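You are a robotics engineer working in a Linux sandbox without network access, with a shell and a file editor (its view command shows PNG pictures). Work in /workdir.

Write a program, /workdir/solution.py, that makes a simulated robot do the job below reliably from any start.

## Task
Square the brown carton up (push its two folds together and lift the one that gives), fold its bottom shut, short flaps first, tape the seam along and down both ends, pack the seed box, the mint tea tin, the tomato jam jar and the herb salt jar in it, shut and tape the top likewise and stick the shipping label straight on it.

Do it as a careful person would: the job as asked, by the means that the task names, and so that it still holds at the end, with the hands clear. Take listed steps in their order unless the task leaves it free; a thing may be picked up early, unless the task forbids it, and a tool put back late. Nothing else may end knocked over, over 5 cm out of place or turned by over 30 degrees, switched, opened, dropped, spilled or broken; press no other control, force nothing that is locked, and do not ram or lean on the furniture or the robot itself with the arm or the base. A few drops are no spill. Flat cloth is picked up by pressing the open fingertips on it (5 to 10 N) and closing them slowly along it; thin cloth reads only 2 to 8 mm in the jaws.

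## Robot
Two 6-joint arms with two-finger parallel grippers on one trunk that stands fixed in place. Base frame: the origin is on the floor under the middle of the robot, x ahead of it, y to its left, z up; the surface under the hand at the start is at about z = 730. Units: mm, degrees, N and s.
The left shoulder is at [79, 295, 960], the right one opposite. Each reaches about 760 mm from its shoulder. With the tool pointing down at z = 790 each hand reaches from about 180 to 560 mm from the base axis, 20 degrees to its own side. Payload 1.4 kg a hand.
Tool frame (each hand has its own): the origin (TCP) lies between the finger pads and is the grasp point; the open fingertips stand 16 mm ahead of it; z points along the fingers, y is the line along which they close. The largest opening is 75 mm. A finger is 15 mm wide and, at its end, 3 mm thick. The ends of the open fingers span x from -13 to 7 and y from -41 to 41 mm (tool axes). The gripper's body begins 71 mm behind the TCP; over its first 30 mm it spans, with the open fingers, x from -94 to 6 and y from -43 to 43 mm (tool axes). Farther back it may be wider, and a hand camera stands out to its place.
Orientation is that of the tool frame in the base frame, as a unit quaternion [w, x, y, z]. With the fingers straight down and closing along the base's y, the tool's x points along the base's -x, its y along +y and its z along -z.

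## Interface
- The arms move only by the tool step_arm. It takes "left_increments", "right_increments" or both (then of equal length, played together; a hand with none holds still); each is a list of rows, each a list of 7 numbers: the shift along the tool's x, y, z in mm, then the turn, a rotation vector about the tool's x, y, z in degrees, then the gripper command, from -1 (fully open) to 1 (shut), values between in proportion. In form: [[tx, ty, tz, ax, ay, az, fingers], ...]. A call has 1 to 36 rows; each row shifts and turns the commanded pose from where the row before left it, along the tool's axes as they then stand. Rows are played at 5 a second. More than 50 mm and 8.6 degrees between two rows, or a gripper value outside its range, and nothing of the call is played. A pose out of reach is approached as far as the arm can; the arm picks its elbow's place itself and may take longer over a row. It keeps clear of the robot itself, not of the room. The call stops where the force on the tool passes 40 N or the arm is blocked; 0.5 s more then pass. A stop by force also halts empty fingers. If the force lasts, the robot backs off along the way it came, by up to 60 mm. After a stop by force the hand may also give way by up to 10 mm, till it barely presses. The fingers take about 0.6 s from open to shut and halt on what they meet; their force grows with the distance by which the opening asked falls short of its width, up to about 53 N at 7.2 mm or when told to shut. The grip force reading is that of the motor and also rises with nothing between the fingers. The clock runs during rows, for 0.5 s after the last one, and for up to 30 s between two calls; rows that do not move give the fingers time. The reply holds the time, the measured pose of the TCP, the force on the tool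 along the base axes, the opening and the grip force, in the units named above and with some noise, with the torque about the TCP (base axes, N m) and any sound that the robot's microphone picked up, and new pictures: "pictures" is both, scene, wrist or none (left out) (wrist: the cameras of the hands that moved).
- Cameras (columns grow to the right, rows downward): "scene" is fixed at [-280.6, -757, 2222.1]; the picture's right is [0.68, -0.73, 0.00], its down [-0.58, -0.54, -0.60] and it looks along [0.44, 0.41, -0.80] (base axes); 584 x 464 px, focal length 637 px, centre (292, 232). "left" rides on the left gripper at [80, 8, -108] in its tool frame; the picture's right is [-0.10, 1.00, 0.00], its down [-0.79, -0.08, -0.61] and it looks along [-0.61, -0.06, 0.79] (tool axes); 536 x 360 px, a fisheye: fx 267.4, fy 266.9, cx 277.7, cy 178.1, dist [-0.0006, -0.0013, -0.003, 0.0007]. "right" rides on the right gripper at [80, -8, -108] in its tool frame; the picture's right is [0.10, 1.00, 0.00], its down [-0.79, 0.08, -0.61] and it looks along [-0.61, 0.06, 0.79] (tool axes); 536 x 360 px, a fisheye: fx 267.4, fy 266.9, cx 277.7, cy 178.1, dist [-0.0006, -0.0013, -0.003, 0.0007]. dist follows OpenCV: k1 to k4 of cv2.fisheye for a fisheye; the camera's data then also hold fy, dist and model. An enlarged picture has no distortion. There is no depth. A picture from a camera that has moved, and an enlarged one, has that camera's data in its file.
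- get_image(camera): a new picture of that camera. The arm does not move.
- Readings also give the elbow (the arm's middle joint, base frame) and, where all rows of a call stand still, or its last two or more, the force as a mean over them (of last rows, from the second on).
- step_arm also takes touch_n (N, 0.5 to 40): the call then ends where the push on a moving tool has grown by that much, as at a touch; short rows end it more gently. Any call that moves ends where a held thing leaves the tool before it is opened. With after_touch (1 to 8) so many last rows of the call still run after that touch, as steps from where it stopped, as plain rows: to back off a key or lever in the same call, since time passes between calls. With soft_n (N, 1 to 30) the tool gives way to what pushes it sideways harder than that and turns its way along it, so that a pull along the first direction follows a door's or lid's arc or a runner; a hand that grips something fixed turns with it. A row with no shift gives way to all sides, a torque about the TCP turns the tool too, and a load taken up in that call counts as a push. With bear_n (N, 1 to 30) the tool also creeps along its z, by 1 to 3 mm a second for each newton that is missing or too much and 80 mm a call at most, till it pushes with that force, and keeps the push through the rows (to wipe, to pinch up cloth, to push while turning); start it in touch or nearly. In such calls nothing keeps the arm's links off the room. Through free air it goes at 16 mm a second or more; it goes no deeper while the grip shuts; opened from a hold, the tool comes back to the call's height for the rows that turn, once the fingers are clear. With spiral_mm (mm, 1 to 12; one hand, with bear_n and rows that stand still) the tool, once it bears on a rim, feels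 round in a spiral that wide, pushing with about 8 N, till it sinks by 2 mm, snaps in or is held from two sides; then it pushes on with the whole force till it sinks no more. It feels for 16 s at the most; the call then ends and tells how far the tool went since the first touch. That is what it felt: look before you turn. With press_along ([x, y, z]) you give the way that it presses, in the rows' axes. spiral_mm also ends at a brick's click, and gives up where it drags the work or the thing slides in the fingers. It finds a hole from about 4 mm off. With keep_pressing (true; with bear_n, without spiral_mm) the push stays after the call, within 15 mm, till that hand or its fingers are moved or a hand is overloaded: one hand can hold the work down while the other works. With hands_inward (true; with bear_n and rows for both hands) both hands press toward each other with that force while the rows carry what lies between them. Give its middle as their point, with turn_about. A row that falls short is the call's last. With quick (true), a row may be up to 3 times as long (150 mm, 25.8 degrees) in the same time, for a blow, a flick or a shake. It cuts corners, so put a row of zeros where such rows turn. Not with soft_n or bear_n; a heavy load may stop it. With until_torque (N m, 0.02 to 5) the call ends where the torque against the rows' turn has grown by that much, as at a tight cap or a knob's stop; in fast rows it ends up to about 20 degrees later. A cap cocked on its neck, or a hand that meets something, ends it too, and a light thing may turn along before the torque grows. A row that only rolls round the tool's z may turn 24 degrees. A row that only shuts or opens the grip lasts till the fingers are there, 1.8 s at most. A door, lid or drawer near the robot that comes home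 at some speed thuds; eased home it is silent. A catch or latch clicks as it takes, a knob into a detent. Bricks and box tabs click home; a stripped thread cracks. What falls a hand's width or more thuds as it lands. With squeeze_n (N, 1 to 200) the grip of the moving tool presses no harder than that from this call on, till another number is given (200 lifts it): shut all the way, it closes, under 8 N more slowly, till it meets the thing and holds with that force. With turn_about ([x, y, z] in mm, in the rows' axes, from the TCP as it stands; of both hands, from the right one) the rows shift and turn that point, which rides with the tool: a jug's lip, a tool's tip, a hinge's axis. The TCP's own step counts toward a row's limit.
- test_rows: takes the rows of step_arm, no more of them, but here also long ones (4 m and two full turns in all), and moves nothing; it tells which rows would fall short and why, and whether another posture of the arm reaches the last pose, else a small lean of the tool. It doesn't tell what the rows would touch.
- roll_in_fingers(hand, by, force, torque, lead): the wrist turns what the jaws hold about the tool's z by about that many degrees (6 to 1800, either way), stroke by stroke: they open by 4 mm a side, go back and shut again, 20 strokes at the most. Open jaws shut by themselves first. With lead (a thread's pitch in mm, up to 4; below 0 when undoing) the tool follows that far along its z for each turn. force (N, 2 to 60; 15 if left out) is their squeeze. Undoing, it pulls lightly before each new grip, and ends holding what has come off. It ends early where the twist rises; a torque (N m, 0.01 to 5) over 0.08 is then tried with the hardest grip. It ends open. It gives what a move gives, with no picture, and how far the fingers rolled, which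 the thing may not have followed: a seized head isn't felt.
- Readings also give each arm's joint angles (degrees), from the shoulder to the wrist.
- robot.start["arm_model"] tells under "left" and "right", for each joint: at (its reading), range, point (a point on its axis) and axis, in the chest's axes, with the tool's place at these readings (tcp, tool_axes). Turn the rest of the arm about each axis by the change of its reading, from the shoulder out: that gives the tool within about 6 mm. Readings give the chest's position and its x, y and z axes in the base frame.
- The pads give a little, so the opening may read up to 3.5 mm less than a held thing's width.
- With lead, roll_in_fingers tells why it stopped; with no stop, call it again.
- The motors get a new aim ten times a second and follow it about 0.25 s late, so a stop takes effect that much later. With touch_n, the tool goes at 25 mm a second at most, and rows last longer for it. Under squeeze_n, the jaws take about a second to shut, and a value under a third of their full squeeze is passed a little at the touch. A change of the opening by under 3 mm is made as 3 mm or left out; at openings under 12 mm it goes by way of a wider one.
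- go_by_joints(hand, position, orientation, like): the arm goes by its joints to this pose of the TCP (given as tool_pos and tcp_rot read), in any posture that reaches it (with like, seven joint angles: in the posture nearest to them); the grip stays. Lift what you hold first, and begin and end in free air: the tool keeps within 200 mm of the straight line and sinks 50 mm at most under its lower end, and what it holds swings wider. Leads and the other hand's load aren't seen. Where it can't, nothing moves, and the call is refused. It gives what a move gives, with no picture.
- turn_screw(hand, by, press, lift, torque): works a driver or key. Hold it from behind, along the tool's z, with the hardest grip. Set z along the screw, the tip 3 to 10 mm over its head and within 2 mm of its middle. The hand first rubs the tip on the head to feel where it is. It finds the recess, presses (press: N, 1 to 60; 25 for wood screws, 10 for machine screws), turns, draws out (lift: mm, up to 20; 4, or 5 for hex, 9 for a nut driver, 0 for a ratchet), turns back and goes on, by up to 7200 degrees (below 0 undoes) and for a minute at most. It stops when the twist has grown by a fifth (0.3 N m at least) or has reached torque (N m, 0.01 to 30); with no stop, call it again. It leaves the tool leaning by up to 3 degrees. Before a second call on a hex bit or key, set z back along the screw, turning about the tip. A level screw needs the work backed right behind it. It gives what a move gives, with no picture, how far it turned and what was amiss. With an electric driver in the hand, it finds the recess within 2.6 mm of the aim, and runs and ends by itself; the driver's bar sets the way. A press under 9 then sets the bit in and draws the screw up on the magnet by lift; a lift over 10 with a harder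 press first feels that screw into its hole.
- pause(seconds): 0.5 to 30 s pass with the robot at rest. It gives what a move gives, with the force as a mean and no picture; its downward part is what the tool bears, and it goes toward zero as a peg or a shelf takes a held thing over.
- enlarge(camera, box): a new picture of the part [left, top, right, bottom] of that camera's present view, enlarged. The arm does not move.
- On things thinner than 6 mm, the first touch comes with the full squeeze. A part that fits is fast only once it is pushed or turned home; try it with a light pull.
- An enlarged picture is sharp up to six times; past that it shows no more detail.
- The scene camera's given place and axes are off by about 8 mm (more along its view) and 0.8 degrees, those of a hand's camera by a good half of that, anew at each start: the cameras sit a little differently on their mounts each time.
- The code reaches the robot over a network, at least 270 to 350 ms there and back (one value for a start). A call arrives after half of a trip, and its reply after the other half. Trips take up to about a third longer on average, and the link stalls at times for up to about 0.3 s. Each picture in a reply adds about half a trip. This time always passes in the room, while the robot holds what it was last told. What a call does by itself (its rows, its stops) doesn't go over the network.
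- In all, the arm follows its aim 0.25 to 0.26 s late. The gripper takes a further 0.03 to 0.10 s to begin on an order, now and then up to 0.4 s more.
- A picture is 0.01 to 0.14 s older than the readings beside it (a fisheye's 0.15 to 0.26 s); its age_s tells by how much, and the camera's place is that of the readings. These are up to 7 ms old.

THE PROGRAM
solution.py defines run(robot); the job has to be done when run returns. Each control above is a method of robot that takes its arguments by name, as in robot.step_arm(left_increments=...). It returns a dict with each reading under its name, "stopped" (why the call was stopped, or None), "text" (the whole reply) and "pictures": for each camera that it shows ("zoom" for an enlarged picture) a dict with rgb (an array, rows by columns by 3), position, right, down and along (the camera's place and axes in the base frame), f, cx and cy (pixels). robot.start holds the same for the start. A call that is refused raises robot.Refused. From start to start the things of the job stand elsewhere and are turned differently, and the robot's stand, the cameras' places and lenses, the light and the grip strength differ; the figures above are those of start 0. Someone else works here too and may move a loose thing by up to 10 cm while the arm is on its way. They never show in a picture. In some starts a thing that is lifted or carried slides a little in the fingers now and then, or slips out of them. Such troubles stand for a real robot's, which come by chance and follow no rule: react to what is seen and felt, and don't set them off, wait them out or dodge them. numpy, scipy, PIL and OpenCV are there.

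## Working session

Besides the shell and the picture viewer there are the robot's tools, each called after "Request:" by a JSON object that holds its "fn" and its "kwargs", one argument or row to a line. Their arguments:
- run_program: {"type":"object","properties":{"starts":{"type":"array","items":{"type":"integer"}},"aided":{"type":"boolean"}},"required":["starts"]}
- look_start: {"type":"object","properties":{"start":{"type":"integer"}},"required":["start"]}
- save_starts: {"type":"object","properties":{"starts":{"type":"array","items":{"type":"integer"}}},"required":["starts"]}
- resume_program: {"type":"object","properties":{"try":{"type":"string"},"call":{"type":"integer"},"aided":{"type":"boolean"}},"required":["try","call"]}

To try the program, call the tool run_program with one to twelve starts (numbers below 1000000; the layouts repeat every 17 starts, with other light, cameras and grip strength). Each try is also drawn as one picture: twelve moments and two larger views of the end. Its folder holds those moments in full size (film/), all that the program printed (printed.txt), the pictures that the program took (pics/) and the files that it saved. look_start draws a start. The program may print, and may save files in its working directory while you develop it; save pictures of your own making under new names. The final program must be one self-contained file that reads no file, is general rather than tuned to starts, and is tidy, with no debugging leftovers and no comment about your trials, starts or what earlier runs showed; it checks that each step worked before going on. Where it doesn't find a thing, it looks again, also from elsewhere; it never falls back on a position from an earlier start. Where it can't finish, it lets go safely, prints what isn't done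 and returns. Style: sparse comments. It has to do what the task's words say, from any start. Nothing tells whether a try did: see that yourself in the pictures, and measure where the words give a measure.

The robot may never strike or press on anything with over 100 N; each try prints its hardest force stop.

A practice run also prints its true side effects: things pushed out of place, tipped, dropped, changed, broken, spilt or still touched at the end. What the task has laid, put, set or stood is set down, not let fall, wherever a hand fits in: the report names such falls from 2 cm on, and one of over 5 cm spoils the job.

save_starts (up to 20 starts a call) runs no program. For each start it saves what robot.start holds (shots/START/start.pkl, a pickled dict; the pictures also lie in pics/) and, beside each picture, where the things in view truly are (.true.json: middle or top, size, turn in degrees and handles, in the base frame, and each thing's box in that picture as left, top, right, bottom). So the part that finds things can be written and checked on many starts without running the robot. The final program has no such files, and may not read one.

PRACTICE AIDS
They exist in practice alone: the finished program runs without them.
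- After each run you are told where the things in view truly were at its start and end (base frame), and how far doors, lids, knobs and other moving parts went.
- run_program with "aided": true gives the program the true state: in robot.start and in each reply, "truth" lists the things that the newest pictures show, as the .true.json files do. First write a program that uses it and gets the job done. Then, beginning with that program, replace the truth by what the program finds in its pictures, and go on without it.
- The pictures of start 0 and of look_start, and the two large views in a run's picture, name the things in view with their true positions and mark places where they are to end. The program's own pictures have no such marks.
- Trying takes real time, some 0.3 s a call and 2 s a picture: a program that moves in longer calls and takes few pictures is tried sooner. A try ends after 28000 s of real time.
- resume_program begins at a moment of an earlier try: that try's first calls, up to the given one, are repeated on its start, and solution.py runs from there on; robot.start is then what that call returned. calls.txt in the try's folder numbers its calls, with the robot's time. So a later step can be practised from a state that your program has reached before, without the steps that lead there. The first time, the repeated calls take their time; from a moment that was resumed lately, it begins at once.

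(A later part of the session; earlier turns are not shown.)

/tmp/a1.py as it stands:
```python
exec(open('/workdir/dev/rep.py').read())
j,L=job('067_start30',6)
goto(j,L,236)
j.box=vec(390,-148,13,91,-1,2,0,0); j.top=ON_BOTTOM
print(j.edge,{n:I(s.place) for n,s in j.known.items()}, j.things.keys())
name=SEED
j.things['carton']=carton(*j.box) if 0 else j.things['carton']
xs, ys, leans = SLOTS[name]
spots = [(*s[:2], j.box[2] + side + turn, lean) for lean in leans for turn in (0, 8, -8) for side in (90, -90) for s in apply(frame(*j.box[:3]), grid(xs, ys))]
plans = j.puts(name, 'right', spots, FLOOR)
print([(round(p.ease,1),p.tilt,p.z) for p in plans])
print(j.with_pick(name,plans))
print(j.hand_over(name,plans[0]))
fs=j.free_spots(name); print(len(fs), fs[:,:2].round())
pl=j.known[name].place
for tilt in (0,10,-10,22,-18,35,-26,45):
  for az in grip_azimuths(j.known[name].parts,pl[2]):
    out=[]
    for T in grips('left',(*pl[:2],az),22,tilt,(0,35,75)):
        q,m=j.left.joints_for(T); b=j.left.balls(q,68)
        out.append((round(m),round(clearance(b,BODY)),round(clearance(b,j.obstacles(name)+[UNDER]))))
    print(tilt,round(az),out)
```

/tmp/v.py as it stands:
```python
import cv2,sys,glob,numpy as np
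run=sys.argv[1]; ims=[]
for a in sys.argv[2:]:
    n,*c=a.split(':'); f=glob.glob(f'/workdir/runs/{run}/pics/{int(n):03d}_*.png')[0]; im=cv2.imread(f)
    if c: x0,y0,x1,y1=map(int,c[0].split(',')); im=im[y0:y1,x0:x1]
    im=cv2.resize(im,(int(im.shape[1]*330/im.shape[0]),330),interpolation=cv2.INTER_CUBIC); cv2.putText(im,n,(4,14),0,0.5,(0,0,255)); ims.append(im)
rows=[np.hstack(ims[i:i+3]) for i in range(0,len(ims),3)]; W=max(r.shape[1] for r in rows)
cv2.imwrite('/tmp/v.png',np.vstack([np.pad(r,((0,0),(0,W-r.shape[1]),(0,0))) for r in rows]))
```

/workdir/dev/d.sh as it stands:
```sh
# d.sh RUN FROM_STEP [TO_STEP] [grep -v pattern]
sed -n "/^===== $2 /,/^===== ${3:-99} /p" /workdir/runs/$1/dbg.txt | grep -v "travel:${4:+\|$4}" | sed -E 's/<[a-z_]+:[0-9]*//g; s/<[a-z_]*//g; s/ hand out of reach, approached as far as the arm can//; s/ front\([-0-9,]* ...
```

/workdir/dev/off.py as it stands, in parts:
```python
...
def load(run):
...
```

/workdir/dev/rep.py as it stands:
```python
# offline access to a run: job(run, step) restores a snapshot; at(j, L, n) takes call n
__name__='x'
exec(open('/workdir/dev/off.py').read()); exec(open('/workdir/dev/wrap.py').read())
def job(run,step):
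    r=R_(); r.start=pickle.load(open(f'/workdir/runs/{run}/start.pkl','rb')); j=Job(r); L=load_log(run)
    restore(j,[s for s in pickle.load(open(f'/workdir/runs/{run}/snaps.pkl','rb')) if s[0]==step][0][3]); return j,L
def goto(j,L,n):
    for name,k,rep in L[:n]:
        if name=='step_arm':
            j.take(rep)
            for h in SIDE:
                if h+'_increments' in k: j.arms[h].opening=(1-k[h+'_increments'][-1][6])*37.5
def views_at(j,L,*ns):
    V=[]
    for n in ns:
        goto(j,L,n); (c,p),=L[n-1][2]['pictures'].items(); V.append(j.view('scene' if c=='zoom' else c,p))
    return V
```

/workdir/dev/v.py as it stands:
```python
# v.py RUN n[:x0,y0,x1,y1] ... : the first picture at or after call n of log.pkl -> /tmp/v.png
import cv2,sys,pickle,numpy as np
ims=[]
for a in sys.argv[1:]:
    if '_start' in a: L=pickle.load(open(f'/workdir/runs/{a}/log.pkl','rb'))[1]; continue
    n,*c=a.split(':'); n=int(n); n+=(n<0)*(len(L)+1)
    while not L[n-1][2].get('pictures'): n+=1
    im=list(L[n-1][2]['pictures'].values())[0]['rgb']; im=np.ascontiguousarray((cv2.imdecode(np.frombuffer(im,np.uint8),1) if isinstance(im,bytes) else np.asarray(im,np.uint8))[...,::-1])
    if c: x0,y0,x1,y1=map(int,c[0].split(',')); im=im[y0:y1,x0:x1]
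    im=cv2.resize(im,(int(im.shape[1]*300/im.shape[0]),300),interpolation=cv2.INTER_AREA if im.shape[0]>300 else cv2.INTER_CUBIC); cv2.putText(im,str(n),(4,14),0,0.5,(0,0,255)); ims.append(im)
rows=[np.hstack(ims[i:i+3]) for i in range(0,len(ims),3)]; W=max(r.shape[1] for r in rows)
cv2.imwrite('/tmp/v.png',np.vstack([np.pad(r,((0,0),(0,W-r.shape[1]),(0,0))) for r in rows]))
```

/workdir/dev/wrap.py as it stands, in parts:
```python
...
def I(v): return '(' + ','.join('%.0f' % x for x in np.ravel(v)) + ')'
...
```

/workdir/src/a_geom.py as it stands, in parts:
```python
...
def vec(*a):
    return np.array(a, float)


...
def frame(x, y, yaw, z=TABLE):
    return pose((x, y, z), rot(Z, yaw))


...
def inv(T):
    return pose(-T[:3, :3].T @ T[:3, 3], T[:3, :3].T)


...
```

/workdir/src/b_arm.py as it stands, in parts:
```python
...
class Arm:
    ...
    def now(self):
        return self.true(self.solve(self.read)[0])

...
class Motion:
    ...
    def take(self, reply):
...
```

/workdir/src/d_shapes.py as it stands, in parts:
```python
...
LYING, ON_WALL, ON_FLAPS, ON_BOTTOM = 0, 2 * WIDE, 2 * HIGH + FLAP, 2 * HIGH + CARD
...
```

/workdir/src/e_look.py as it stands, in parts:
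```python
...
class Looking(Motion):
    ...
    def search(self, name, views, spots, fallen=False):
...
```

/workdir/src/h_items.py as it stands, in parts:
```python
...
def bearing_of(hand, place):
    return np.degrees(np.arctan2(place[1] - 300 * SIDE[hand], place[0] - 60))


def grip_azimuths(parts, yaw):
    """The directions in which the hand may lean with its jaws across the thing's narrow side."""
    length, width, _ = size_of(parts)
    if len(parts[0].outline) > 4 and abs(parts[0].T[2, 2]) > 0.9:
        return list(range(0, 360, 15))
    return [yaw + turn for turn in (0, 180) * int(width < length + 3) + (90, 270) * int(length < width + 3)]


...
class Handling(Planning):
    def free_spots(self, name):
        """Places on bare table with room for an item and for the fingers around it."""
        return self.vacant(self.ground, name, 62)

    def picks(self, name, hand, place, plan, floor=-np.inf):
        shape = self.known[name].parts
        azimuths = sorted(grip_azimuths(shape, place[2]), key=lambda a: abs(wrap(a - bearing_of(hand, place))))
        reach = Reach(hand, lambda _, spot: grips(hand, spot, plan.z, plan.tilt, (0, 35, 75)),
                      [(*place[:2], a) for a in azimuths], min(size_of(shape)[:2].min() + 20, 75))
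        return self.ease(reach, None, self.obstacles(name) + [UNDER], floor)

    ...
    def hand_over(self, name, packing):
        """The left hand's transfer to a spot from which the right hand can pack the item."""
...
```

```bash
cd /workdir && cat >> /tmp/a1.py <<'E'
print('----')
print(j.edge,{n:I(s.place) for n,s in j.known.items()})
print([(round(p.ease,1),p.tilt,p.z) for p in plans]); print(j.hand_over(name,plans[0]))
offset=grip_azimuths(j.known[name].parts, 0)[0]
for s in sorted(j.free_spots(name), key=lambda s: np.hypot(s[0] - 60, s[1] + 300) + 0.3 * np.hypot(s[0] - 60, s[1] - 300))[:16]:
    print(I(s),[round(j.picks(name,'right',(*s[:2],az-offset),plans[0])[0],1) for az in bearing_of('left', s) + vec(0, 45, -45,90)])
E
python3 /tmp/a1.py 2>&1 | sed 's/np.float64//g' | sed -n '/----/,$p'; sed -n '/def vacant/,/def /p' src/e_look.py; grep -n "self.ground" src/*.py; sed -n '/def fill/,$p' src/i_carton.py
```

```text
----
138 {'carton': '(256,-100,29)', 'gun': '(344,-528,21)', 'label': '(452,116,10)', 'seed box': '(258,265,111)', 'herb salt jar': '(387,285,-44)', 'tomato jam jar': '(215,100,20)', 'mint tea tin': '(330,156,-208)'}
[((3.4), 0, (27.0)), ((3.3), -10, (27.0)), ((2.9), 0, 22), ((2.8), -10, 22), ((2.5), 0, (22.0)), ((2.4), -10, (22.0)), ((1.0), 10, 22), ((0.8), -18, 22), ((0.6), 10, (22.0)), ((0.4), 10, (27.0)), ((0.4), -18, (22.0)), ((0.2), -18, (27.0))]
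Transfer(ease=-inf, hand=None, tilt=None, z=None, pick=None, put=None, level=None)
(186,-100,730) [(-16.8), (-17.0), (-17.0), (-17.0)]
(186,-84,730) [(-16.7), (-17.0), (-17.0), (-17.0)]
(202,-100,730) [(-8.4), (-17.0), (-10.2), (-17.0)]
(186,-68,730) [(-16.5), (-17.0), (-17.0), (-17.0)]
(202,-84,730) [(-8.3), (-17.0), (-9.7), (-17.0)]
(218,-100,730) [(-9.0), (-17.0), (-4.4), (-17.0)]
(186,-52,730) [(-16.4), (-17.0), (-17.0), (-17.0)]
(202,-68,730) [(-8.1), (-17.0), (-9.1), (-17.0)]
(218,-84,730) [(-9.7), (-17.0), (-3.9), (-17.0)]
(202,-52,730) [(-8.0), (-17.0), (-8.5), (-17.0)]
(186,-36,730) [(-16.2), (-17.0), (-17.0), (-17.0)]
(218,-68,730) [(-10.2), (-17.0), (-1.6), (-17.0)]
(202,-36,730) [(-8.4), (-17.0), (-8.0), (-17.0)]
(186,-20,730) [(-16.1), (-17.0), (-16.9), (-17.0)]
(202,-20,730) [(-9.2), (-17.0), (-8.2), (-17.0)]
(186,-4,730) [(-16.2), (-17.0), (-16.1), (-17.0)]
    def vacant(self, spots, name, room=10):
        """Those of the spots that lie on the table and are not taken by another thing."""
        free = spots[:, 0] > self.edge
        for part in self.obstacles(name, 'beyond'):
            free &= part.distance(spots + 8 * Z) > room
        return spots[free]

    def search(self, name, views, spots, fallen=False):
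src/e_look.py:203:        self.ground = spots[(np.nan_to_num(share(views, 'plain', spots[:, None] + ring)).min(1) > 0.45) | (spots[:, 1] < 220)]
src/h_items.py:53:        return self.vacant(self.ground, name, 62)
    def fill(self):
        self.settle(OPENING_OUT, leeway=2)
        self.attempt(self.spread_flaps)
        self.locate_standing(self.box, (-4, 0, -4, 0))
        self.settle(PACKING)
        self.pack()
        for name in self.packed:
            del self.things[name]
        self.locate_standing(self.box, hands=['right'])
```

```bash
cd /workdir && for s in 17 19; do echo "== $s"; W=175 sh dev/d.sh 067_start$s 6 7 'fit\|option\|place_for\|hold_sides\|carry\|spread\|rise\|let_loose' | awk '{print}' | head -75; done
```

```text
== 17
===== 6 pack the items call 233
BOX (478,-119,15,91,-2,9,-1,-1) true 
BOX (455,-153,8,90,-2,10,-0,-1) true 
NOTE seed box (277,256,16) 0.71 None
  256 t809 transfer:1431 L(275,247,736) f(0,-1,1) w68 
  257 t812 transfer:1432 L(276,247,736) f(-0,-0,1) w46 
  258 t814 transfer:1436 L(280,247,813) f(-0,-0,-3) w46 
  261 t828 set_down:1455 L(281,49,758) f(-1,4,-0) w46 
  262 t830 set_down:1456 L(282,55,746) f(-1,1,9) w46 
TRANSFER True seed box left ease5.3 -26 (277,254,106) (286,44,-94)
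BOX (455,-153,8,90,-2,9,-0,-1) true 
NOTE seed box (285,46,-185) 0.61 None
  270 t854 transfer:1431 R(286,42,741) f(-1,-2,1) w68 
  271 t858 transfer:1432 R(286,43,739) f(-0,-0,-0) w0 
ANCHOR right False
ANCHOR right True
NOTE seed box (284,-39,-5) 0.79 None
BOX (455,-153,8,90,-2,10,-0,-1) true 
NOTE seed box (285,-36,-5) 0.71 None
  285 t898 transfer:1431 R(286,-39,741) f(-0,-0,1) w68 
  286 t901 transfer:1432 R(287,-39,740) f(-0,-0,0) w46 
  287 t903 transfer:1436 R(287,-38,816) f(-1,0,-1) w46 
  290 t919 set_down:1455 R(492,-140,778) f(-0,0,1) w46 
  291 t922 set_down:1456 R(493,-139,757) f(0,-0,1) w46 
TRANSFER True seed box right ease4.1 -10 (284,-39,85) (500,-141,-82,24)
BOX (455,-153,8,90,-2,10,-0,-1) true 
NOTE tomato jam jar (444,229,-402) 0.76 None
  299 t950 transfer:1431 R(445,242,769) f(-0,0,1) w73 
  300 t953 transfer:1432 R(447,243,770) f(0,-0,3) w51 
  301 t955 transfer:1436 R(446,240,838) f(0,0,-5) w51 
  303 t968 set_down:1455 R(462,-241,795) f(0,-1,-1) w51 
  304 t970 set_down:1456 R(462,-243,780) f(-1,3,8) w51 
TRANSFER True tomato jam jar right ease4.9 53 (446,236,75) (466,-230,-74,8)
NOTE mint tea tin (376,386,54) 0.89 None
  310 t991 transfer:1431 L(372,383,761) f(-0,-0,1) w74 
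  311 t994 transfer:1432 L(374,384,760) f(-1,-0,1) w52 
  312 t996 transfer:1436 L(374,384,835) f(-0,0,-2) w52 
  314 t1006 set_down:1455 L(281,-7,783) f(0,1,0) w52 
  315 t1009 set_down:1456 L(281,-8,763) f(0,0,0) w52 
TRANSFER True mint tea tin left ease5.5 0 (374,381,59) (286,-4,-98)
BOX (455,-153,8,90,-2,9,-0,-1) true 
NOTE mint tea tin (283,-7,-100) 0.79 None
  324 t1037 transfer:1431 R(283,-9,770) f(-0,-0,1) w74 
  325 t1040 transfer:1432 R(283,-9,770) f(-0,-1,2) w53 
  326 t1042 transfer:1436 R(284,-8,844) f(1,0,-2) w53 
  329 t1056 set_down:1455 R(437,-78,798) f(0,-0,1) w53 
  330 t1058 set_down:1456 R(435,-79,782) f(-2,-4,9) w53 
TRANSFER True mint tea tin right ease5.1 -10 (286,-4,82) (445,-80,-74,8)
NOTE herb salt jar (355,260,-4) 0.65 None
  336 t1078 transfer:1431 L(351,258,755) f(-0,0,1) w66 
  337 t1081 transfer:1432 L(351,259,755) f(-0,-0,2) w45 
  338 t1083 transfer:1436 L(355,259,831) f(0,-0,-3) w45 
  340 t1092 set_down:1455 L(281,-103,777) f(1,1,-0) w45 
  341 t1094 set_down:1456 L(279,-102,758) f(-0,-0,-0) w45 
TRANSFER True herb salt jar left ease5.5 0 (355,258,345) (286,-100,-106)
BOX (455,-153,8,90,-2,10,-0,-1) true 
NOTE herb salt jar (282,-108,-441) 0.54 None
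  350 t1122 transfer:1431 R(282,-111,757) f(-0,-0,1) w66 
  351 t1125 transfer:1432 R(283,-111,756) f(0,1,2) w45 
  352 t1127 transfer:1436 R(285,-109,832) f(0,1,-3) w45 
  355 t1143 set_down:1455 R(434,-150,785) f(0,-0,-1) w45 
  356 t1145 set_down:1456 R(435,-150,765) f(-0,-0,-0) w45 
TRANSFER True herb salt jar right ease4.0 -10 (286,-100,105) (440,-150,-74,6)
BOX (454,-151,8,90,-1,9,0,2) true 
===== 7 fold the top shut call 362
== 19
===== 6 pack the items call 236
BOX (486,-159,16,90,-0,1,-1,1) true 
BOX (468,-161,9,90,-0,1,-1,-0) true 
  260 t790 draw_near:1492 L(701,11,756) f(-0,0,6) w0 
  261 t796 draw_near:1493 L(630,45,816) f(0,0,-2) w0 
NOTE seed box (628,42,190) 0.77 None
  262 t797 draw_near:1495 L(629,45,816) f(1,-1,-2) w75 
NOTE seed box (646,33,191) 0.63 None
  266 t813 draw_near:1492 L(635,40,757) f(-0,-0,5) w0 
  267 t819 draw_near:1493 L(564,74,814) f(0,-0,-3) w0 
NOTE seed box (564,70,191) 0.63 None
  268 t821 draw_near:1495 L(563,75,813) f(1,-1,-2) w75 
NOTE seed box (577,74,191) 0.71 None
NOTE seed box (581,73,191) 0.68 None
  273 t835 transfer:1431 L(582,64,743) f(-0,-0,1) w68 
  274 t838 transfer:1432 L(581,64,740) f(-0,0,2) w46 
  275 t840 transfer:1436 L(584,63,815) f(1,0,-2) w46 
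  277 t845 set_down:1455 L(383,40,760) f(-0,0,1) w46 
  278 t847 set_down:1456 L(383,40,739) f(0,0,2) w46 
TRANSFER True seed box left ease5.1 45 (577,74,281) (376,44,-39)
BOX (468,-162,9,90,-0,1,-1,1) true 
NOTE seed box (379,46,-129) 0.64 None
  287 t870 transfer:1431 R(381,49,742) f(0,0,1) w68 
  288 t873 transfer:1432 R(381,49,740) f(-0,0,1) w46 
  289 t875 transfer:1436 R(382,50,816) f(1,1,-2) w46 
  291 t884 set_down:1455 R(506,-149,777) f(-1,-1,0) w46 
  292 t886 set_down:1456 R(507,-148,758) f(-0,-0,1) w46 
TRANSFER True seed box right ease4.4 0 (376,44,141) (512,-149,99,24)
NOTE tomato jam jar (489,270,-86) 0.51 None
  298 t912 transfer:1431 L(489,272,763) f(-0,-0,1) w72 
  299 t916 transfer:1432 L(488,272,760) f(0,-0,0) w0 
NOTE tomato jam jar (543,240,-25) 0.92 None
NOTE tomato jam jar (548,240,-4) 0.52 None
  308 t949 transfer:1431 L(547,242,763) f(-0,0,1) w72 
  309 t952 transfer:1432 L(548,243,759) f(-3,0,0) w51 
  310 t954 transfer:1436 L(551,243,837) f(-1,-0,-3) w51 
  312 t960 set_down:1455 L(378,45,781) f(0,-0,-1) w51 
  313 t962 set_down:1456 L(379,46,761) f(-0,0,-1) w51 
TRANSFER True tomato jam jar left ease5.5 0 (543,240,75) (376,44,6)
BOX (468,-162,9,90,-0,-0,-1,1) true 
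NOTE tomato jam jar (378,45,-56) 0.50 None
  322 t990 transfer:1431 R(386,43,770) f(-0,-1,1) w73 
  323 t992 transfer:1432 R(386,42,769) f(-1,-1,1) w51 
  324 t995 transfer:1436 R(387,44,843) f(0,0,-5) w51 
  326 t1004 set_down:1455 R(479,-238,801) f(-1,0,-0) w51 
  327 t1006 set_down:1456 R(479,-238,781) f(-0,0,-1) w51 
TRANSFER True tomato jam jar right ease4.9 -26 (376,44,150) (489,-232,99,14)
NOTE mint tea tin (393,161,2) 0.69 None
  333 t1030 transfer:1431 L(392,162,765) f(-0,0,1) w74 
  334 t1033 transfer:1432 L(392,162,765) f(1,-0,2) w52 
  335 t1035 transfer:1436 L(394,161,838) f(0,0,-2) w52 
  337 t1040 set_down:1455 L(377,61,785) f(-0,0,-0) w52 
  338 t1043 set_down:1456 L(376,61,765) f(-0,-0,1) w52 
TRANSFER True mint tea tin left ease5.5 0 (393,162,1) (376,60,-37)
BOX (468,-162,9,90,-0,-0,-1,1) true 
NOTE mint tea tin (371,67,-35) 0.77 None
  347 t1069 transfer:1431 R(376,67,773) f(-0,-0,1) w74 
  348 t1072 transfer:1432 R(375,66,770) f(1,1,1) w53 
  349 t1074 transfer:1436 R(376,67,846) f(-1,-0,-2) w53 
ANCHOR right True
!! stopped in row 13 (right hand): the force on the tool passed its limit at 58 N (the readings are from after the stop); the commanded pose is now the measured one
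  353 t1094 set_down:1455 R(457,-85,867) f(1,0,2) w53 
  354 t1096 transfer:1443 R(462,-81,967) f(0,0,-3) w53 
  357 t1112 set_down:1455 R(372,64,790) f(0,1,1) w53 
  358 t1114 set_down:1456 R(373,65,770) f(-0,-0,0) w53 
NOTE mint tea tin (417,38,63) 0.88 None
BOX (474,-139,14,90,-1,-2,-1,1) true 
NOTE mint tea tin (420,41,60) 1.00 None
  373 t1171 transfer:1431 R(426,37,772) f(-0,-0,1) w74 
  374 t1174 transfer:1432 R(427,37,771) f(-2,-2,1) w53 
  375 t1176 transfer:1436 R(428,37,846) f(0,-0,-2) w53 
  378 t1195 set_down:1455 R(454,-58,803) f(-3,-1,6) w53 
  379 t1198 set_down:1456 R(458,-51,790) f(-2,0,7) w53 
TRANSFER True mint tea tin right ease4.9 -26 (417,38,153) (466,-65,-84,8)
NOTE herb salt jar (514,178,-1) 0.62 None
```

```bash
cd /workdir && cat > /tmp/a2.py <<'E'
exec(open('/workdir/dev/rep.py').read())
j,L=job('067_start19',6)
j.top=ON_BOTTOM; box=vec(468,-162,9,90,0,0,-1,1)
C=frame(*box[:3])
for n in (349,350,351,352,353,354):
    name,k,r=L[n-1]; j.take(r) if 'right_tool_pos' in r else 0
    T=inv(C)@j.right.now()
    print(n,name,len(k.get('right_increments',[])),'tcp',I(T[:3,3]),'x',I(100*T[:3,0]),'z',I(100*T[:3,2]),r.get('right_force'),r.get('right_ft_torque'),r.get('right_joint angles'),r['text'].splitlines()[-1][:150])
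print(np.round(L[350][1].get('right_increments',L[351][1].get('right_increments')),1))
E
python3 /tmp/a2.py 2>&1 | tail -32; sed -n '/def play/,$p' src/b_arm.py; ls runs/067_start19/film
```

```text
349 step_arm 6 tcp (-57,242,131) x (70,-69,18) z (14,-12,-98) [-0.6, -0.4, -2.1] [0.03, -0.04, -0.01] [56.2, 52.8, 0.0, 56.7, 71.8, 99.7, -84.7] chest axes: [[1.0, 0.0, 0.0], [0.0, 1.0, 0.0], [0.0, 0.0, 1.0]]
350 step_arm 36 tcp (-58,122,310) x (-85,51,-12) z (20,12,-97) [3.2, 3.2, 0.0] [-0.01, 0.07, 0.07] [29.0, 28.7, 0.0, 55.0, 84.4, 87.3, 54.7] chest axes: [[1.0, 0.0, 0.0], [0.0, 1.0, 0.0], [0.0, 0.0, 1.0]]
351 step_arm 21 tcp (0,81,258) x (10,97,21) z (26,18,-95) [-0.8, -1.0, 1.0] [-0.03, 0.01, 0.02] [18.8, 20.7, 0.0, 83.3, 60.4, 82.2, 112.3] chest axes: [[1.0, 0.0, 0.0], [0.0, 1.0, 0.0], [0.0, 0.0, 1.0]]
352 step_arm 16 tcp (-1,76,152) x (14,98,14) z (16,12,-98) [-2.0, -0.3, 5.7] [-0.68, 0.35, -0.02] [19.3, 29.2, 0.0, 93.0, 49.0, 84.8, 113.4] stopped in row 13 (right hand): the force on the tool passed its limit at 58 N (the readings are from after the stop); the commanded pose is now the m
353 go_by_joints 0 tcp (-1,76,153) x (14,98,14) z (16,12,-98) [1.3, 0.3, 2.3] [-0.24, 0.2, 0.04] [19.3, 29.1, 0.0, 92.9, 49.0, 84.9, 113.4] stops so far: 1, the hardest at 58 N
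354 step_arm 8 tcp (3,78,252) x (12,97,21) z (26,18,-95) [0.3, 0.5, -2.6] [-0.03, -0.03, -0.02] [18.4, 21.5, 0.0, 83.4, 60.2, 82.3, 112.7] stops so far: 1, the hardest at 58 N
[[-4.4  0.4 -3.5 -0.4  0.   5.9  1. ]
 [-4.2  0.8 -3.2 -0.4  0.1  5.3  1. ]
 [-5.   1.2 -3.6 -0.4  0.1  5.9  1. ]
 [-4.6  1.5 -3.3 -0.4  0.1  5.3  1. ]
 [-4.8  1.9 -3.3 -0.4  0.1  5.3  1. ]
 [-4.3  2.  -3.  -0.3  0.1  4.7  1. ]
 [-4.4  2.3 -3.  -0.3  0.2  4.7  1. ]
 [-4.4  2.6 -3.1 -0.3  0.2  4.7  1. ]
 [-3.9  2.6 -2.7 -0.3  0.2  4.1  1. ]
 [-4.4  3.2 -3.1 -0.3  0.2  4.7  1. ]
 [-3.9  3.1 -2.8 -0.3  0.2  4.1  1. ]
 [-3.3  2.8 -2.4 -0.2  0.2  3.5  1. ]
 [-3.8  3.5 -2.8 -0.2  0.2  4.1  1. ]
 [-3.2  3.2 -2.4 -0.2  0.2  3.5  1. ]
 [-1.3  2.1 17.5  0.  -0.  -0.   1. ]
 [-1.7  1.  17.5  0.  -0.  -0.   1. ]
 [-2.1 -0.1 17.5  0.  -0.  -0.   1. ]
 [-2.5 -1.3 17.4  0.  -0.  -0.   1. ]
 [-2.9 -2.4 17.2  0.  -0.  -0.   1. ]
 [-2.9 -3.  14.8  0.  -0.  -0.   1. ]
 [ 0.   0.   0.   0.   0.   0.   1. ]]
    def play(self, paths, openings=None, **options):
        """Play commanded poses, one a row."""
        count = max(map(len, paths.values()))
        for first in range(0, count, 36):
            rows = {h: [] for h in paths}
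            for h, i in itertools.product(paths, range(first, min(first + 36, count))):
                arm, T = self.arms[h], paths[h][min(i, len(paths[h]) - 1)]
                if openings and h in openings:
                    arm.opening = openings[h][min(i, len(openings[h]) - 1)]
                mm, deg = gap(arm.cmd, T)
                T = blend(arm.cmd, T, min(1, 49 / max(mm, 1), 8.5 / max(deg, 1)))
                step, arm.cmd = inv(arm.cmd) @ T, T
                rows[h].append([*step[:3, 3].tolist(), *rotvec(step[:3, :3]).tolist(), float(1 - arm.opening / 37.5)])
            self.take(self.robot.step_arm(**{h + '_increments': r for h, r in rows.items()}, **options))
            stopped, text = self.reply['stopped'], self.reply['text']
            for h in paths:
                if (stopped or f'{h} hand out of reach' in text) and (stopped or not self.anchor(h)):
                    arm = self.arms[h]
                    arm.cmd = arm.chain(arm.joints_for(arm.now())[0])[0] if arm.load else arm.read
                    self.anchor(h)
            if stopped:
                raise (Slipped if 'left the tool' in stopped else Trouble)(stopped)

    def anchor(self, hand):
        """Rows are steps from the commanded pose, which a stop or a row that falls short leaves in doubt: set it anew."""
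        arm = self.arms[hand]
        arm.adrift = True
        with suppress(self.robot.Refused):
            self.take(self.robot.go_by_joints(hand=hand, position=arm.cmd[:3, 3].tolist(), orientation=quaternion(arm.cmd[:3, :3]).tolist(),
                                              like=self.reply[hand + '_joint angles']))
            arm.adrift = bool(self.reply['stopped'])
        return not arm.adrift

    def tip(self, hand, point=TIP):
        return apply(self.arms[hand].now(), point)

    def move(self, mm=25, deg=6, hold=0, openings=None, **goals):
        """Go through the aims on straight lines, both hands in step."""
        if not goals:
            return
        goals = {h: g if isinstance(g, list) else [g] for h, g in goals.items()}
        paths, now = {h: [] for h in goals}, {h: self.arms[h].cmd for h in goals}
        for k in range(max(map(len, goals.values()))):
            to = {h: self.arms[h].command(g[min(k, len(g) - 1)]) for h, g in goals.items()}
            n = int(np.ceil(max(max(np.divide(gap(now[h], to[h]), (mm, deg))) for h in goals) + 0.01))
            for h in goals:
                paths[h] += [blend(now[h], to[h], (i + 1) / n) for i in range(n)]
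            now = to
        self.play({h: p + p[-1:] * hold for h, p in paths.items()}, openings)

    def jaws(self, hand, *openings, hold=3, **options):
        self.play({hand: [self.arms[hand].cmd] * (len(openings) + hold)}, {hand: openings}, **options)

    def rest(self, seconds):
        self.take(self.robot.pause(seconds=seconds))

    def rise(self, *hands, by=60, mm=20):
        self.move(mm=mm, **{h: shifted(self.arms[h].now(), by * Z) for h in hands})

    def obstacles(self, *but):
        return [p for name, parts in self.things.items() if name not in but for p in parts]

    def room(self, hand, q, parts, other=None, opening=None):
        """The least distance of an arm at these angles from the table, the robot and the parts."""
        balls = self.arms[hand].balls(q, opening)
        least = min((balls[:, 2] - balls[:, 3]).min() - TABLE, clearance(balls, parts + BODY))
        return least if other is None else min(least, spacing(balls, other))

    def travel(self, hand, goal, opening=None, hold=0, speed=1.0):
        """Go to the aim in joint space, over or round whatever is in the way."""
        arm = self.arms[hand]
        arm.opening = arm.opening if opening is None else opening
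        parts, other = self.obstacles(), self.arms[OTHER[hand]].balls_now()
        start, end = arm.solve(arm.cmd)[0], arm.joints_for(goal)[0]
        room = lambda q: self.room(hand, q, parts, other)
        need = min(25, room(start) - 3, room(end) - 3)

        def between(a, b, step):
            return list(np.linspace(a, b, int(abs(b - a).max() / step) + 2)[1:])

        def raised(q, up, back):
            T = shifted(arm.true(q), up * Z + back * unit((arm.base[:3, 3] - arm.true(q)[:3, 3]) * (1, 1, 0)))
            return np.clip(arm.joints_for(T)[0], Q_LOW + 3, Q_HIGH - 3)

        def routes():
            yield []
            for up, back in ((50, 0), (100, 20), (170, 60), (60, 100), (240, 120)):
                a, b = raised(start, up, back), raised(end, up, back)
                yield from ([raised((start + end) / 2, up, back)], [a], [b], [a, b])
            for turn, up in itertools.product((start[0], end[0], 0, -25), (0, 100)):
                home = vec(turn, -15, 90, 70, 90, (start[5] + end[5]) / 2)
                yield [raised(start, up, 0), home, raised(end, up, 0)]

        best = -np.inf, None
        for via in routes():
            stops, least = [start, *via, end], np.inf
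            for q in (q for a, b in zip(stops, stops[1:]) for q in between(a, b, 4)):
                least = min(least, room(q))
                if least < best[0]:
                    break
            best = max(best, (least, stops), key=lambda r: r[0])
            if least >= need:
                break
        if best[0] < min(need, 0) - 10 or spacing(arm.balls(end), other) < -12:
            raise Trouble(f'the {hand} arm has no free way')
        stops = [start] + [q + arm.lead(q) for q in best[1][1:]]
        dense = [arm.chain(q)[0] for a, b in zip(stops, stops[1:]) for q in between(a, b, 0.5)]
        length = np.cumsum([max(np.divide(gap(A, B), (40 * speed, 7.5 * speed))) for A, B in zip([arm.cmd] + dense, dense)])
        t = np.linspace(0, 1, int(length[-1] * 1.2) + 3)[1:]
        rows = np.searchsorted(length, length[-1] * (t - 0.35 * sin(360 * t) / np.pi / 2)).clip(max=len(dense) - 1)
        self.play({hand: [dense[i] for i in rows[:-1]] + dense[-1:] * (hold + 1)})
        if arm.adrift:
            self.anchor(hand)


00_0s.png
01_45s.png
02_124s.png
03_178s.png
04_272s.png
05_384s.png
06_596s.png
07_832s.png
08_1030s.png
09_1212s.png
10_1495s.png
11_1671s.png
```

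```bash
cd /workdir && python3 - <<'E'
import pickle
L=pickle.load(open('runs/067_start19/log.pkl','rb'))[1]
print([ (i+1,list(L[i][2]['pictures'])) for i in range(336,410) if L[i][2]['pictures']])
for n in range(350,360): print(n,L[n-1][0],[l for l in L[n-1][2]['text'].splitlines() if 'heard' in l or 'lean' in l or 'met' in l or 'short' in l], L[n-1][2].get('right_width'))
E
python3 dev/v.py 067_start19 341 346 362 367 372 380;  W=175 sh dev/d.sh 067_start19 6 7 'fit\|option\|place_for' | sed -n '/ 35[78] t/,/ 379 t/p'
```

```text
[(342, ['zoom']), (343, ['left']), (344, ['right']), (346, ['right']), (362, ['left']), (364, ['left']), (367, ['zoom']), (368, ['left']), (369, ['right']), (372, ['right']), (384, ['left']), (394, ['zoom']), (395, ['left']), (396, ['right']), (398, ['right']), (408, ['zoom']), (409, ['left']), (410, ['right'])]
350 step_arm [] 53.0
351 step_arm [] 53.0
352 step_arm [] 52.6
353 go_by_joints [] 52.6
354 step_arm [] 52.6
355 step_arm [] 52.6
356 step_arm [] 52.6
357 step_arm [] 52.6
358 step_arm [] 52.6
359 step_arm [] 62.5
  357 t1112 set_down:1455 R(372,64,790) f(0,1,1) w53 
  358 t1114 set_down:1456 R(373,65,770) f(-0,-0,0) w53 
  359 t1117 let_loose:1461 R(373,65,770) f(-0,0,1) w62 
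  360 t1119 let_loose:1464 R(375,66,844) f(-0,1,-2) w62 
NOTE mint tea tin (417,38,63) 0.88 None
BOX (474,-139,14,90,-1,-2,-1,1) true 
NOTE mint tea tin (420,41,60) 1.00 None
  373 t1171 transfer:1431 R(426,37,772) f(-0,-0,1) w74 
  374 t1174 transfer:1432 R(427,37,771) f(-2,-2,1) w53 
  375 t1176 transfer:1436 R(428,37,846) f(0,-0,-2) w53 
  378 t1195 set_down:1455 R(454,-58,803) f(-3,-1,6) w53 
  379 t1198 set_down:1456 R(458,-51,790) f(-2,0,7) w53 
```

View /tmp/v.png

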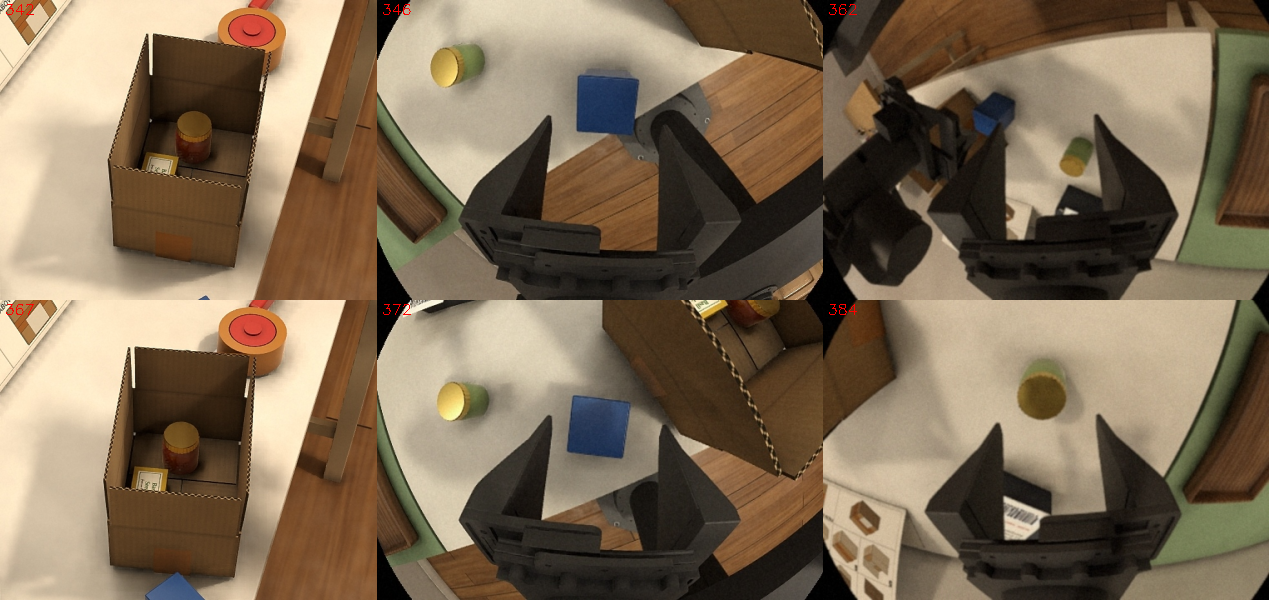

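```bash
cd /workdir && echo == 24; W=150 sh dev/d.sh 067_start24 0 1 'fit\|option\|place_for\|rise\|let_loose\|CAL' | sed -n '9,60p'; W=150 sh dev/d.sh 067_start24 4 5 'fit\|option\|place_for\|rise\|let_loose\|lay_tape\|roller\|hold_s\|carry' | head -50; echo == 20;  W=150 sh dev/d.sh 067_start20 6 7 'fit\|option\|place_for\|rise' | grep -B8 -A14 '!!'
```

```text
== 24
STOCK edge 223 Fit(values=array([27.1, -0.7,  6.7, -0.2, -0.7,  0.6]), quality=np.float64(0.8765432098765432), points=np.int64(355), doubt=array([1.3,
NOTE seed box (436,36,146) 0.71 None
  37 t120 transfer:1431 L(436,36,737) f(-0,0,1) w68 
  38 t124 transfer:1432 L(436,36,736) f(-1,1,1) w0 
NOTE seed box (505,75,152) 0.66 None
  47 t158 draw_near:1492 R(496,69,760) f(-0,-0,5) w0 
  48 t164 draw_near:1493 R(438,18,817) f(0,-0,-3) w0 
NOTE seed box (436,17,152) 0.66 None
  49 t165 draw_near:1495 R(437,17,817) f(0,-0,-2) w75 
NOTE seed box (475,30,328) 0.84 None
NOTE seed box (477,30,330) 1.00 None
  59 t195 transfer:1431 L(482,26,778) f(0,0,1) w51 
  60 t197 transfer:1432 L(482,26,777) f(-1,1,1) w29 
  61 t199 transfer:1436 L(483,25,851) f(0,0,-2) w29 
  63 t205 set_down:1455 L(564,171,798) f(-0,-0,2) w29 
  64 t207 set_down:1456 L(565,173,777) f(-0,-0,1) w29 
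TRANSFER True seed box left ease5.4 22 (475,30,328) (559,172,-14)
NOTE tomato jam jar (310,16,-41) 0.64 None
  74 t234 transfer:1431 L(311,16,763) f(-0,0,1) w73 
  75 t237 transfer:1432 L(310,16,763) f(-2,2,1) w51 
  76 t239 transfer:1436 L(313,16,836) f(1,0,-4) w51 
  78 t244 set_down:1455 L(273,93,783) f(-0,-0,-0) w51 
  79 t246 set_down:1456 L(272,93,763) f(-0,0,-1) w51 
TRANSFER True tomato jam jar left ease5.5 0 (309,16,315) (271,92,-45)
===== 1 square the carton up call 81
===== 4 tape the bottom call 170
BOX (427,-152,38,90,40,87,51,88) true 
NOTE gun (475,-633,347) 0.51 None
  186 t572 take_gun:1851 R(404,-635,741) f(-3,3,1) w60 
  187 t576 take_gun:1852 R(404,-636,739) f(1,-1,1) w22 
  188 t577 shift_gun:1912 R(404,-636,753) f(4,-4,-6) w22 
  189 t582 put_gun:1864 R(465,-587,751) f(3,-2,-5) w22 
  190 t583 put_gun:1865 R(467,-585,741) f(3,-4,1) w22 
  191 t585 put_gun:1868 R(467,-585,740) f(-2,0,1) w22 
  192 t586 put_gun:1869 R(467,-587,740) f(-4,2,1) w55 
NOTE gun (459,-515,80) 1.00 None
  193 t588 lay_gun:1875 R(467,-587,825) f(1,-1,-1) w55 
NOTE gun (459,-514,81) 0.43 None
  197 t600 take_gun:1851 R(471,-565,742) f(-0,0,1) w60 
  198 t603 take_gun:1852 R(470,-565,741) f(-1,1,2) w22 
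ANCHOR right True
!! stopped in row 6 (right hand): the held thing left the tool; the commanded pose is now the measured one
  200 t607 fetch_gun:1950 R(475,-557,798) f(-2,0,-0) w0 
  201 t608 attempt:1584 L(282,352,1018) f(2,-0,1) w24 R(475,-556,800) f(-2,1,0) w24 
ANCHOR left False
ANCHOR left True
  203 t612 attempt:1587 L(271,351,1074) f(1,-0,-0) w24 
  204 t614 attempt:1587 R(485,-564,892) f(-4,3,-1) w24 
  205 t615 with_gun:1935 R(482,-562,888) f(1,-1,-1) w60 
NOTE gun (470,-525,82) 0.60 None
NOTE gun (471,-527,82) 0.42 None
  217 t648 take_gun:1851 R(477,-598,741) f(-2,1,1) w60 
  218 t651 take_gun:1852 R(477,-599,739) f(-2,2,1) w22 
  219 t652 shift_gun:1912 R(478,-599,753) f(0,0,-7) w22 
  220 t654 put_gun:1864 R(476,-567,751) f(2,-1,-6) w22 
  221 t656 put_gun:1865 R(477,-567,742) f(1,0,-3) w22 
  222 t657 put_gun:1868 R(476,-567,740) f(-0,0,1) w22 
  223 t659 put_gun:1869 R(476,-567,739) f(-3,1,1) w55 
NOTE gun (471,-495,80) 1.00 None
  224 t661 lay_gun:1875 R(478,-566,824) f(0,0,-2) w55 
NOTE gun (470,-497,80) 0.56 None
  228 t673 take_gun:1851 R(478,-548,740) f(0,1,1) w60 
  229 t675 take_gun:1852 R(479,-548,739) f(-3,3,2) w22 
  230 t677 fetch_gun:1950 R(481,-552,788) f(4,-4,-4) w22 
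TAPE (True, True, True)
  255 t766 put_gun:1864 R(478,-548,752) f(-0,0,-2) w22 
  256 t768 put_gun:1865 R(478,-548,741) f(-4,2,1) w22 
  257 t769 put_gun:1868 R(478,-548,739) f(4,-3,5) w22 
  258 t771 put_gun:1869 R(477,-547,738) f(1,-1,2) w55 
NOTE gun (470,-497,80) 1.00 None
  259 t773 lay_gun:1875 R(480,-550,823) f(-0,0,-1) w55 
BOX (439,-147,41,89,87,90,89,90) true 
===== 5 turn the carton upright call 264
== 20
  302 t993 let_loose:1461 R(380,-227,777) f(0,0,0) w61 
  303 t996 let_loose:1464 R(381,-228,971) f(2,0,-1) w61 
TRANSFER True tomato jam jar right ease4.9 -26 (211,119,345) (385,-220,107,8)
BOX (363,-151,9,91,-0,2,-1,-0) true 
NOTE mint tea tin (222,254,38) 0.97 None
ANCHOR right True
  312 t1027 transfer:1431 R(219,268,782) f(1,1,3) w74 
ANCHOR right False
!! stopped in row 1 (right hand): the held thing left the tool; the commanded pose is now the measured one
  314 t1032 transfer:1432 R(218,273,783) f(-2,-3,-0) w0 
ANCHOR right True
NOTE mint tea tin (203,238,125) 0.78 None
NOTE mint tea tin (206,240,127) 0.80 None
  327 t1079 transfer:1431 L(201,234,763) f(0,-1,1) w74 
  328 t1082 transfer:1432 L(201,234,763) f(1,0,0) w52 
  329 t1084 transfer:1436 L(206,234,838) f(0,0,-2) w52 
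  331 t1089 set_down:1455 L(227,88,783) f(-1,0,1) w52 
  332 t1092 set_down:1456 L(226,89,765) f(-0,0,2) w52 
  333 t1093 let_loose:1461 L(226,89,763) f(-2,1,2) w63 
  334 t1095 let_loose:1464 L(228,88,838) f(-0,0,-2) w63 
TRANSFER True mint tea tin left ease2.3 -18 (203,238,395) (232,92,-5)
BOX (363,-151,9,91,-0,2,-1,-0) true 
NOTE mint tea tin (234,89,-273) 0.97 None
```

```bash
cd /workdir && cat > /tmp/a3.py <<'E'
exec(open('/workdir/dev/rep.py').read())
import re
for s in (17,18,19,20,21,22,24,26,27,30,31,33):
    L=pickle.load(open(f'/workdir/runs/067_start{s}/log.pkl','rb'))[1]; c=0
    for n,(name,k,r) in enumerate(L,1):
        ls=[l for l in r['text'].splitlines() if re.search('short|reach|lean|body|blocked|meet',l)]
        if ls and c<6:
            c+=1; h='right' if 'right hand' in ls[0] else 'left'
            print(s,n,name,I(r[h+'_tool_pos']),I(r[h+'_joint angles']),ls[0][:230])
E
python3 /tmp/a3.py
```

```text
17 273 step_arm (292,22,881) (58,55,0,50,88,94,-19) right hand out of reach, approached as far as the arm can: row 7 (row 7: joint 4 at its end (1 is at the shoulder); short by 11.0 mm and 0.0 degrees)
19 102 step_arm (440,-263,1004) (-8,25,0,73,87,46,-102) right hand out of reach, approached as far as the arm can: row 2 (row 2: joint 4 at its end (1 is at the shoulder); short by 5.0 mm and 0.0 degrees)
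19 184 step_arm (488,-71,922) (26,54,0,60,29,38,38) the left forearm leant on something, up to 4 N
19 185 step_arm (489,-71,922) (26,54,0,60,29,38,38) the left forearm leant on something, up to 7 N
19 186 step_arm (489,-70,922) (26,54,0,60,29,38,38) the left forearm leant on something, up to 9 N
19 187 step_arm (490,-70,922) (26,54,0,60,29,38,38) the left forearm leant on something, up to 11 N
19 188 step_arm (490,-70,922) (26,54,0,60,29,38,38) the left forearm leant on something, up to 14 N
20 311 step_arm (200,273,872) (66,62,0,46,56,66,114) right hand out of reach, approached as far as the arm can: row 1 (row 1: the arm would meet the robot's body; short by 6.0 mm and 0.0 degrees)
22 158 step_arm (487,-64,923) (25,57,0,53,41,40,41) the left forearm leant on something, up to 5 N
22 159 step_arm (487,-64,923) (25,57,0,53,41,40,41) the left forearm leant on something, up to 7 N
22 160 step_arm (487,-64,923) (25,57,0,53,41,40,41) the left forearm leant on something, up to 10 N
22 161 step_arm (487,-64,923) (25,57,0,53,41,40,41) the left forearm leant on something, up to 12 N
22 162 step_arm (488,-63,923) (25,57,0,53,41,40,41) the left forearm leant on something, up to 14 N
22 163 step_arm (488,-63,923) (25,57,0,53,41,40,41) the left forearm leant on something, up to 16 N
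24 202 step_arm (274,348,1100) (-13,-12,0,87,87,89,0) left hand out of reach, approached as far as the arm can: row 5 (row 5: joint 4 at its end (1 is at the shoulder); short by 7.0 mm and 0.0 degrees)
30 129 step_arm (432,-47,930) (37,32,0,136,-76,59,-70) left hand out of reach, approached as far as the arm can: row 1 (row 1: the arm can't take that pose from this posture; short by 0.0 mm and 5.0 degrees)
30 239 step_arm (252,252,844) (76,44,0,93,-4,95,-85) right hand out of reach, approached as far as the arm can: row 1 (row 1: the arm would meet the robot's body; short by 8.0 mm and 0.0 degrees)
30 240 go_by_joints (252,252,845) (76,44,0,93,-4,95,-85) stopped (right hand): the arm was blocked (hand on the robot's body); the commanded pose is now the measured one
30 242 step_arm (253,252,846) (76,44,0,94,-5,95,-85) right hand out of reach, approached as far as the arm can: row 2 (row 2: the arm would meet the robot's body; short by 7.0 mm and 0.0 degrees)
30 243 go_by_joints (254,250,851) (76,42,0,96,-8,94,-85) stopped (right hand): the arm was blocked (hand on the robot's body); the commanded pose is now the measured one
30 252 step_arm (265,224,837) (72,42,0,92,3,88,-63) right hand out of reach, approached as far as the arm can: row 22 (row 22: the arm would meet the robot's body; short by 4.0 mm and 5.0 degrees)
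31 159 step_arm (438,-53,940) (38,33,0,134,-76,61,-75) left hand out of reach, approached as far as the arm can: row 1 (row 1: the arm can't take that pose from this posture; short by 0.0 mm and 4.0 degrees)
33 196 step_arm (474,-222,1017) (-6,34,0,62,87,60,88) right hand out of reach, approached as far as the arm can: row 7 (row 7: joint 4 at its end (1 is at the shoulder); short by 5.0 mm and 0.0 degrees)
```

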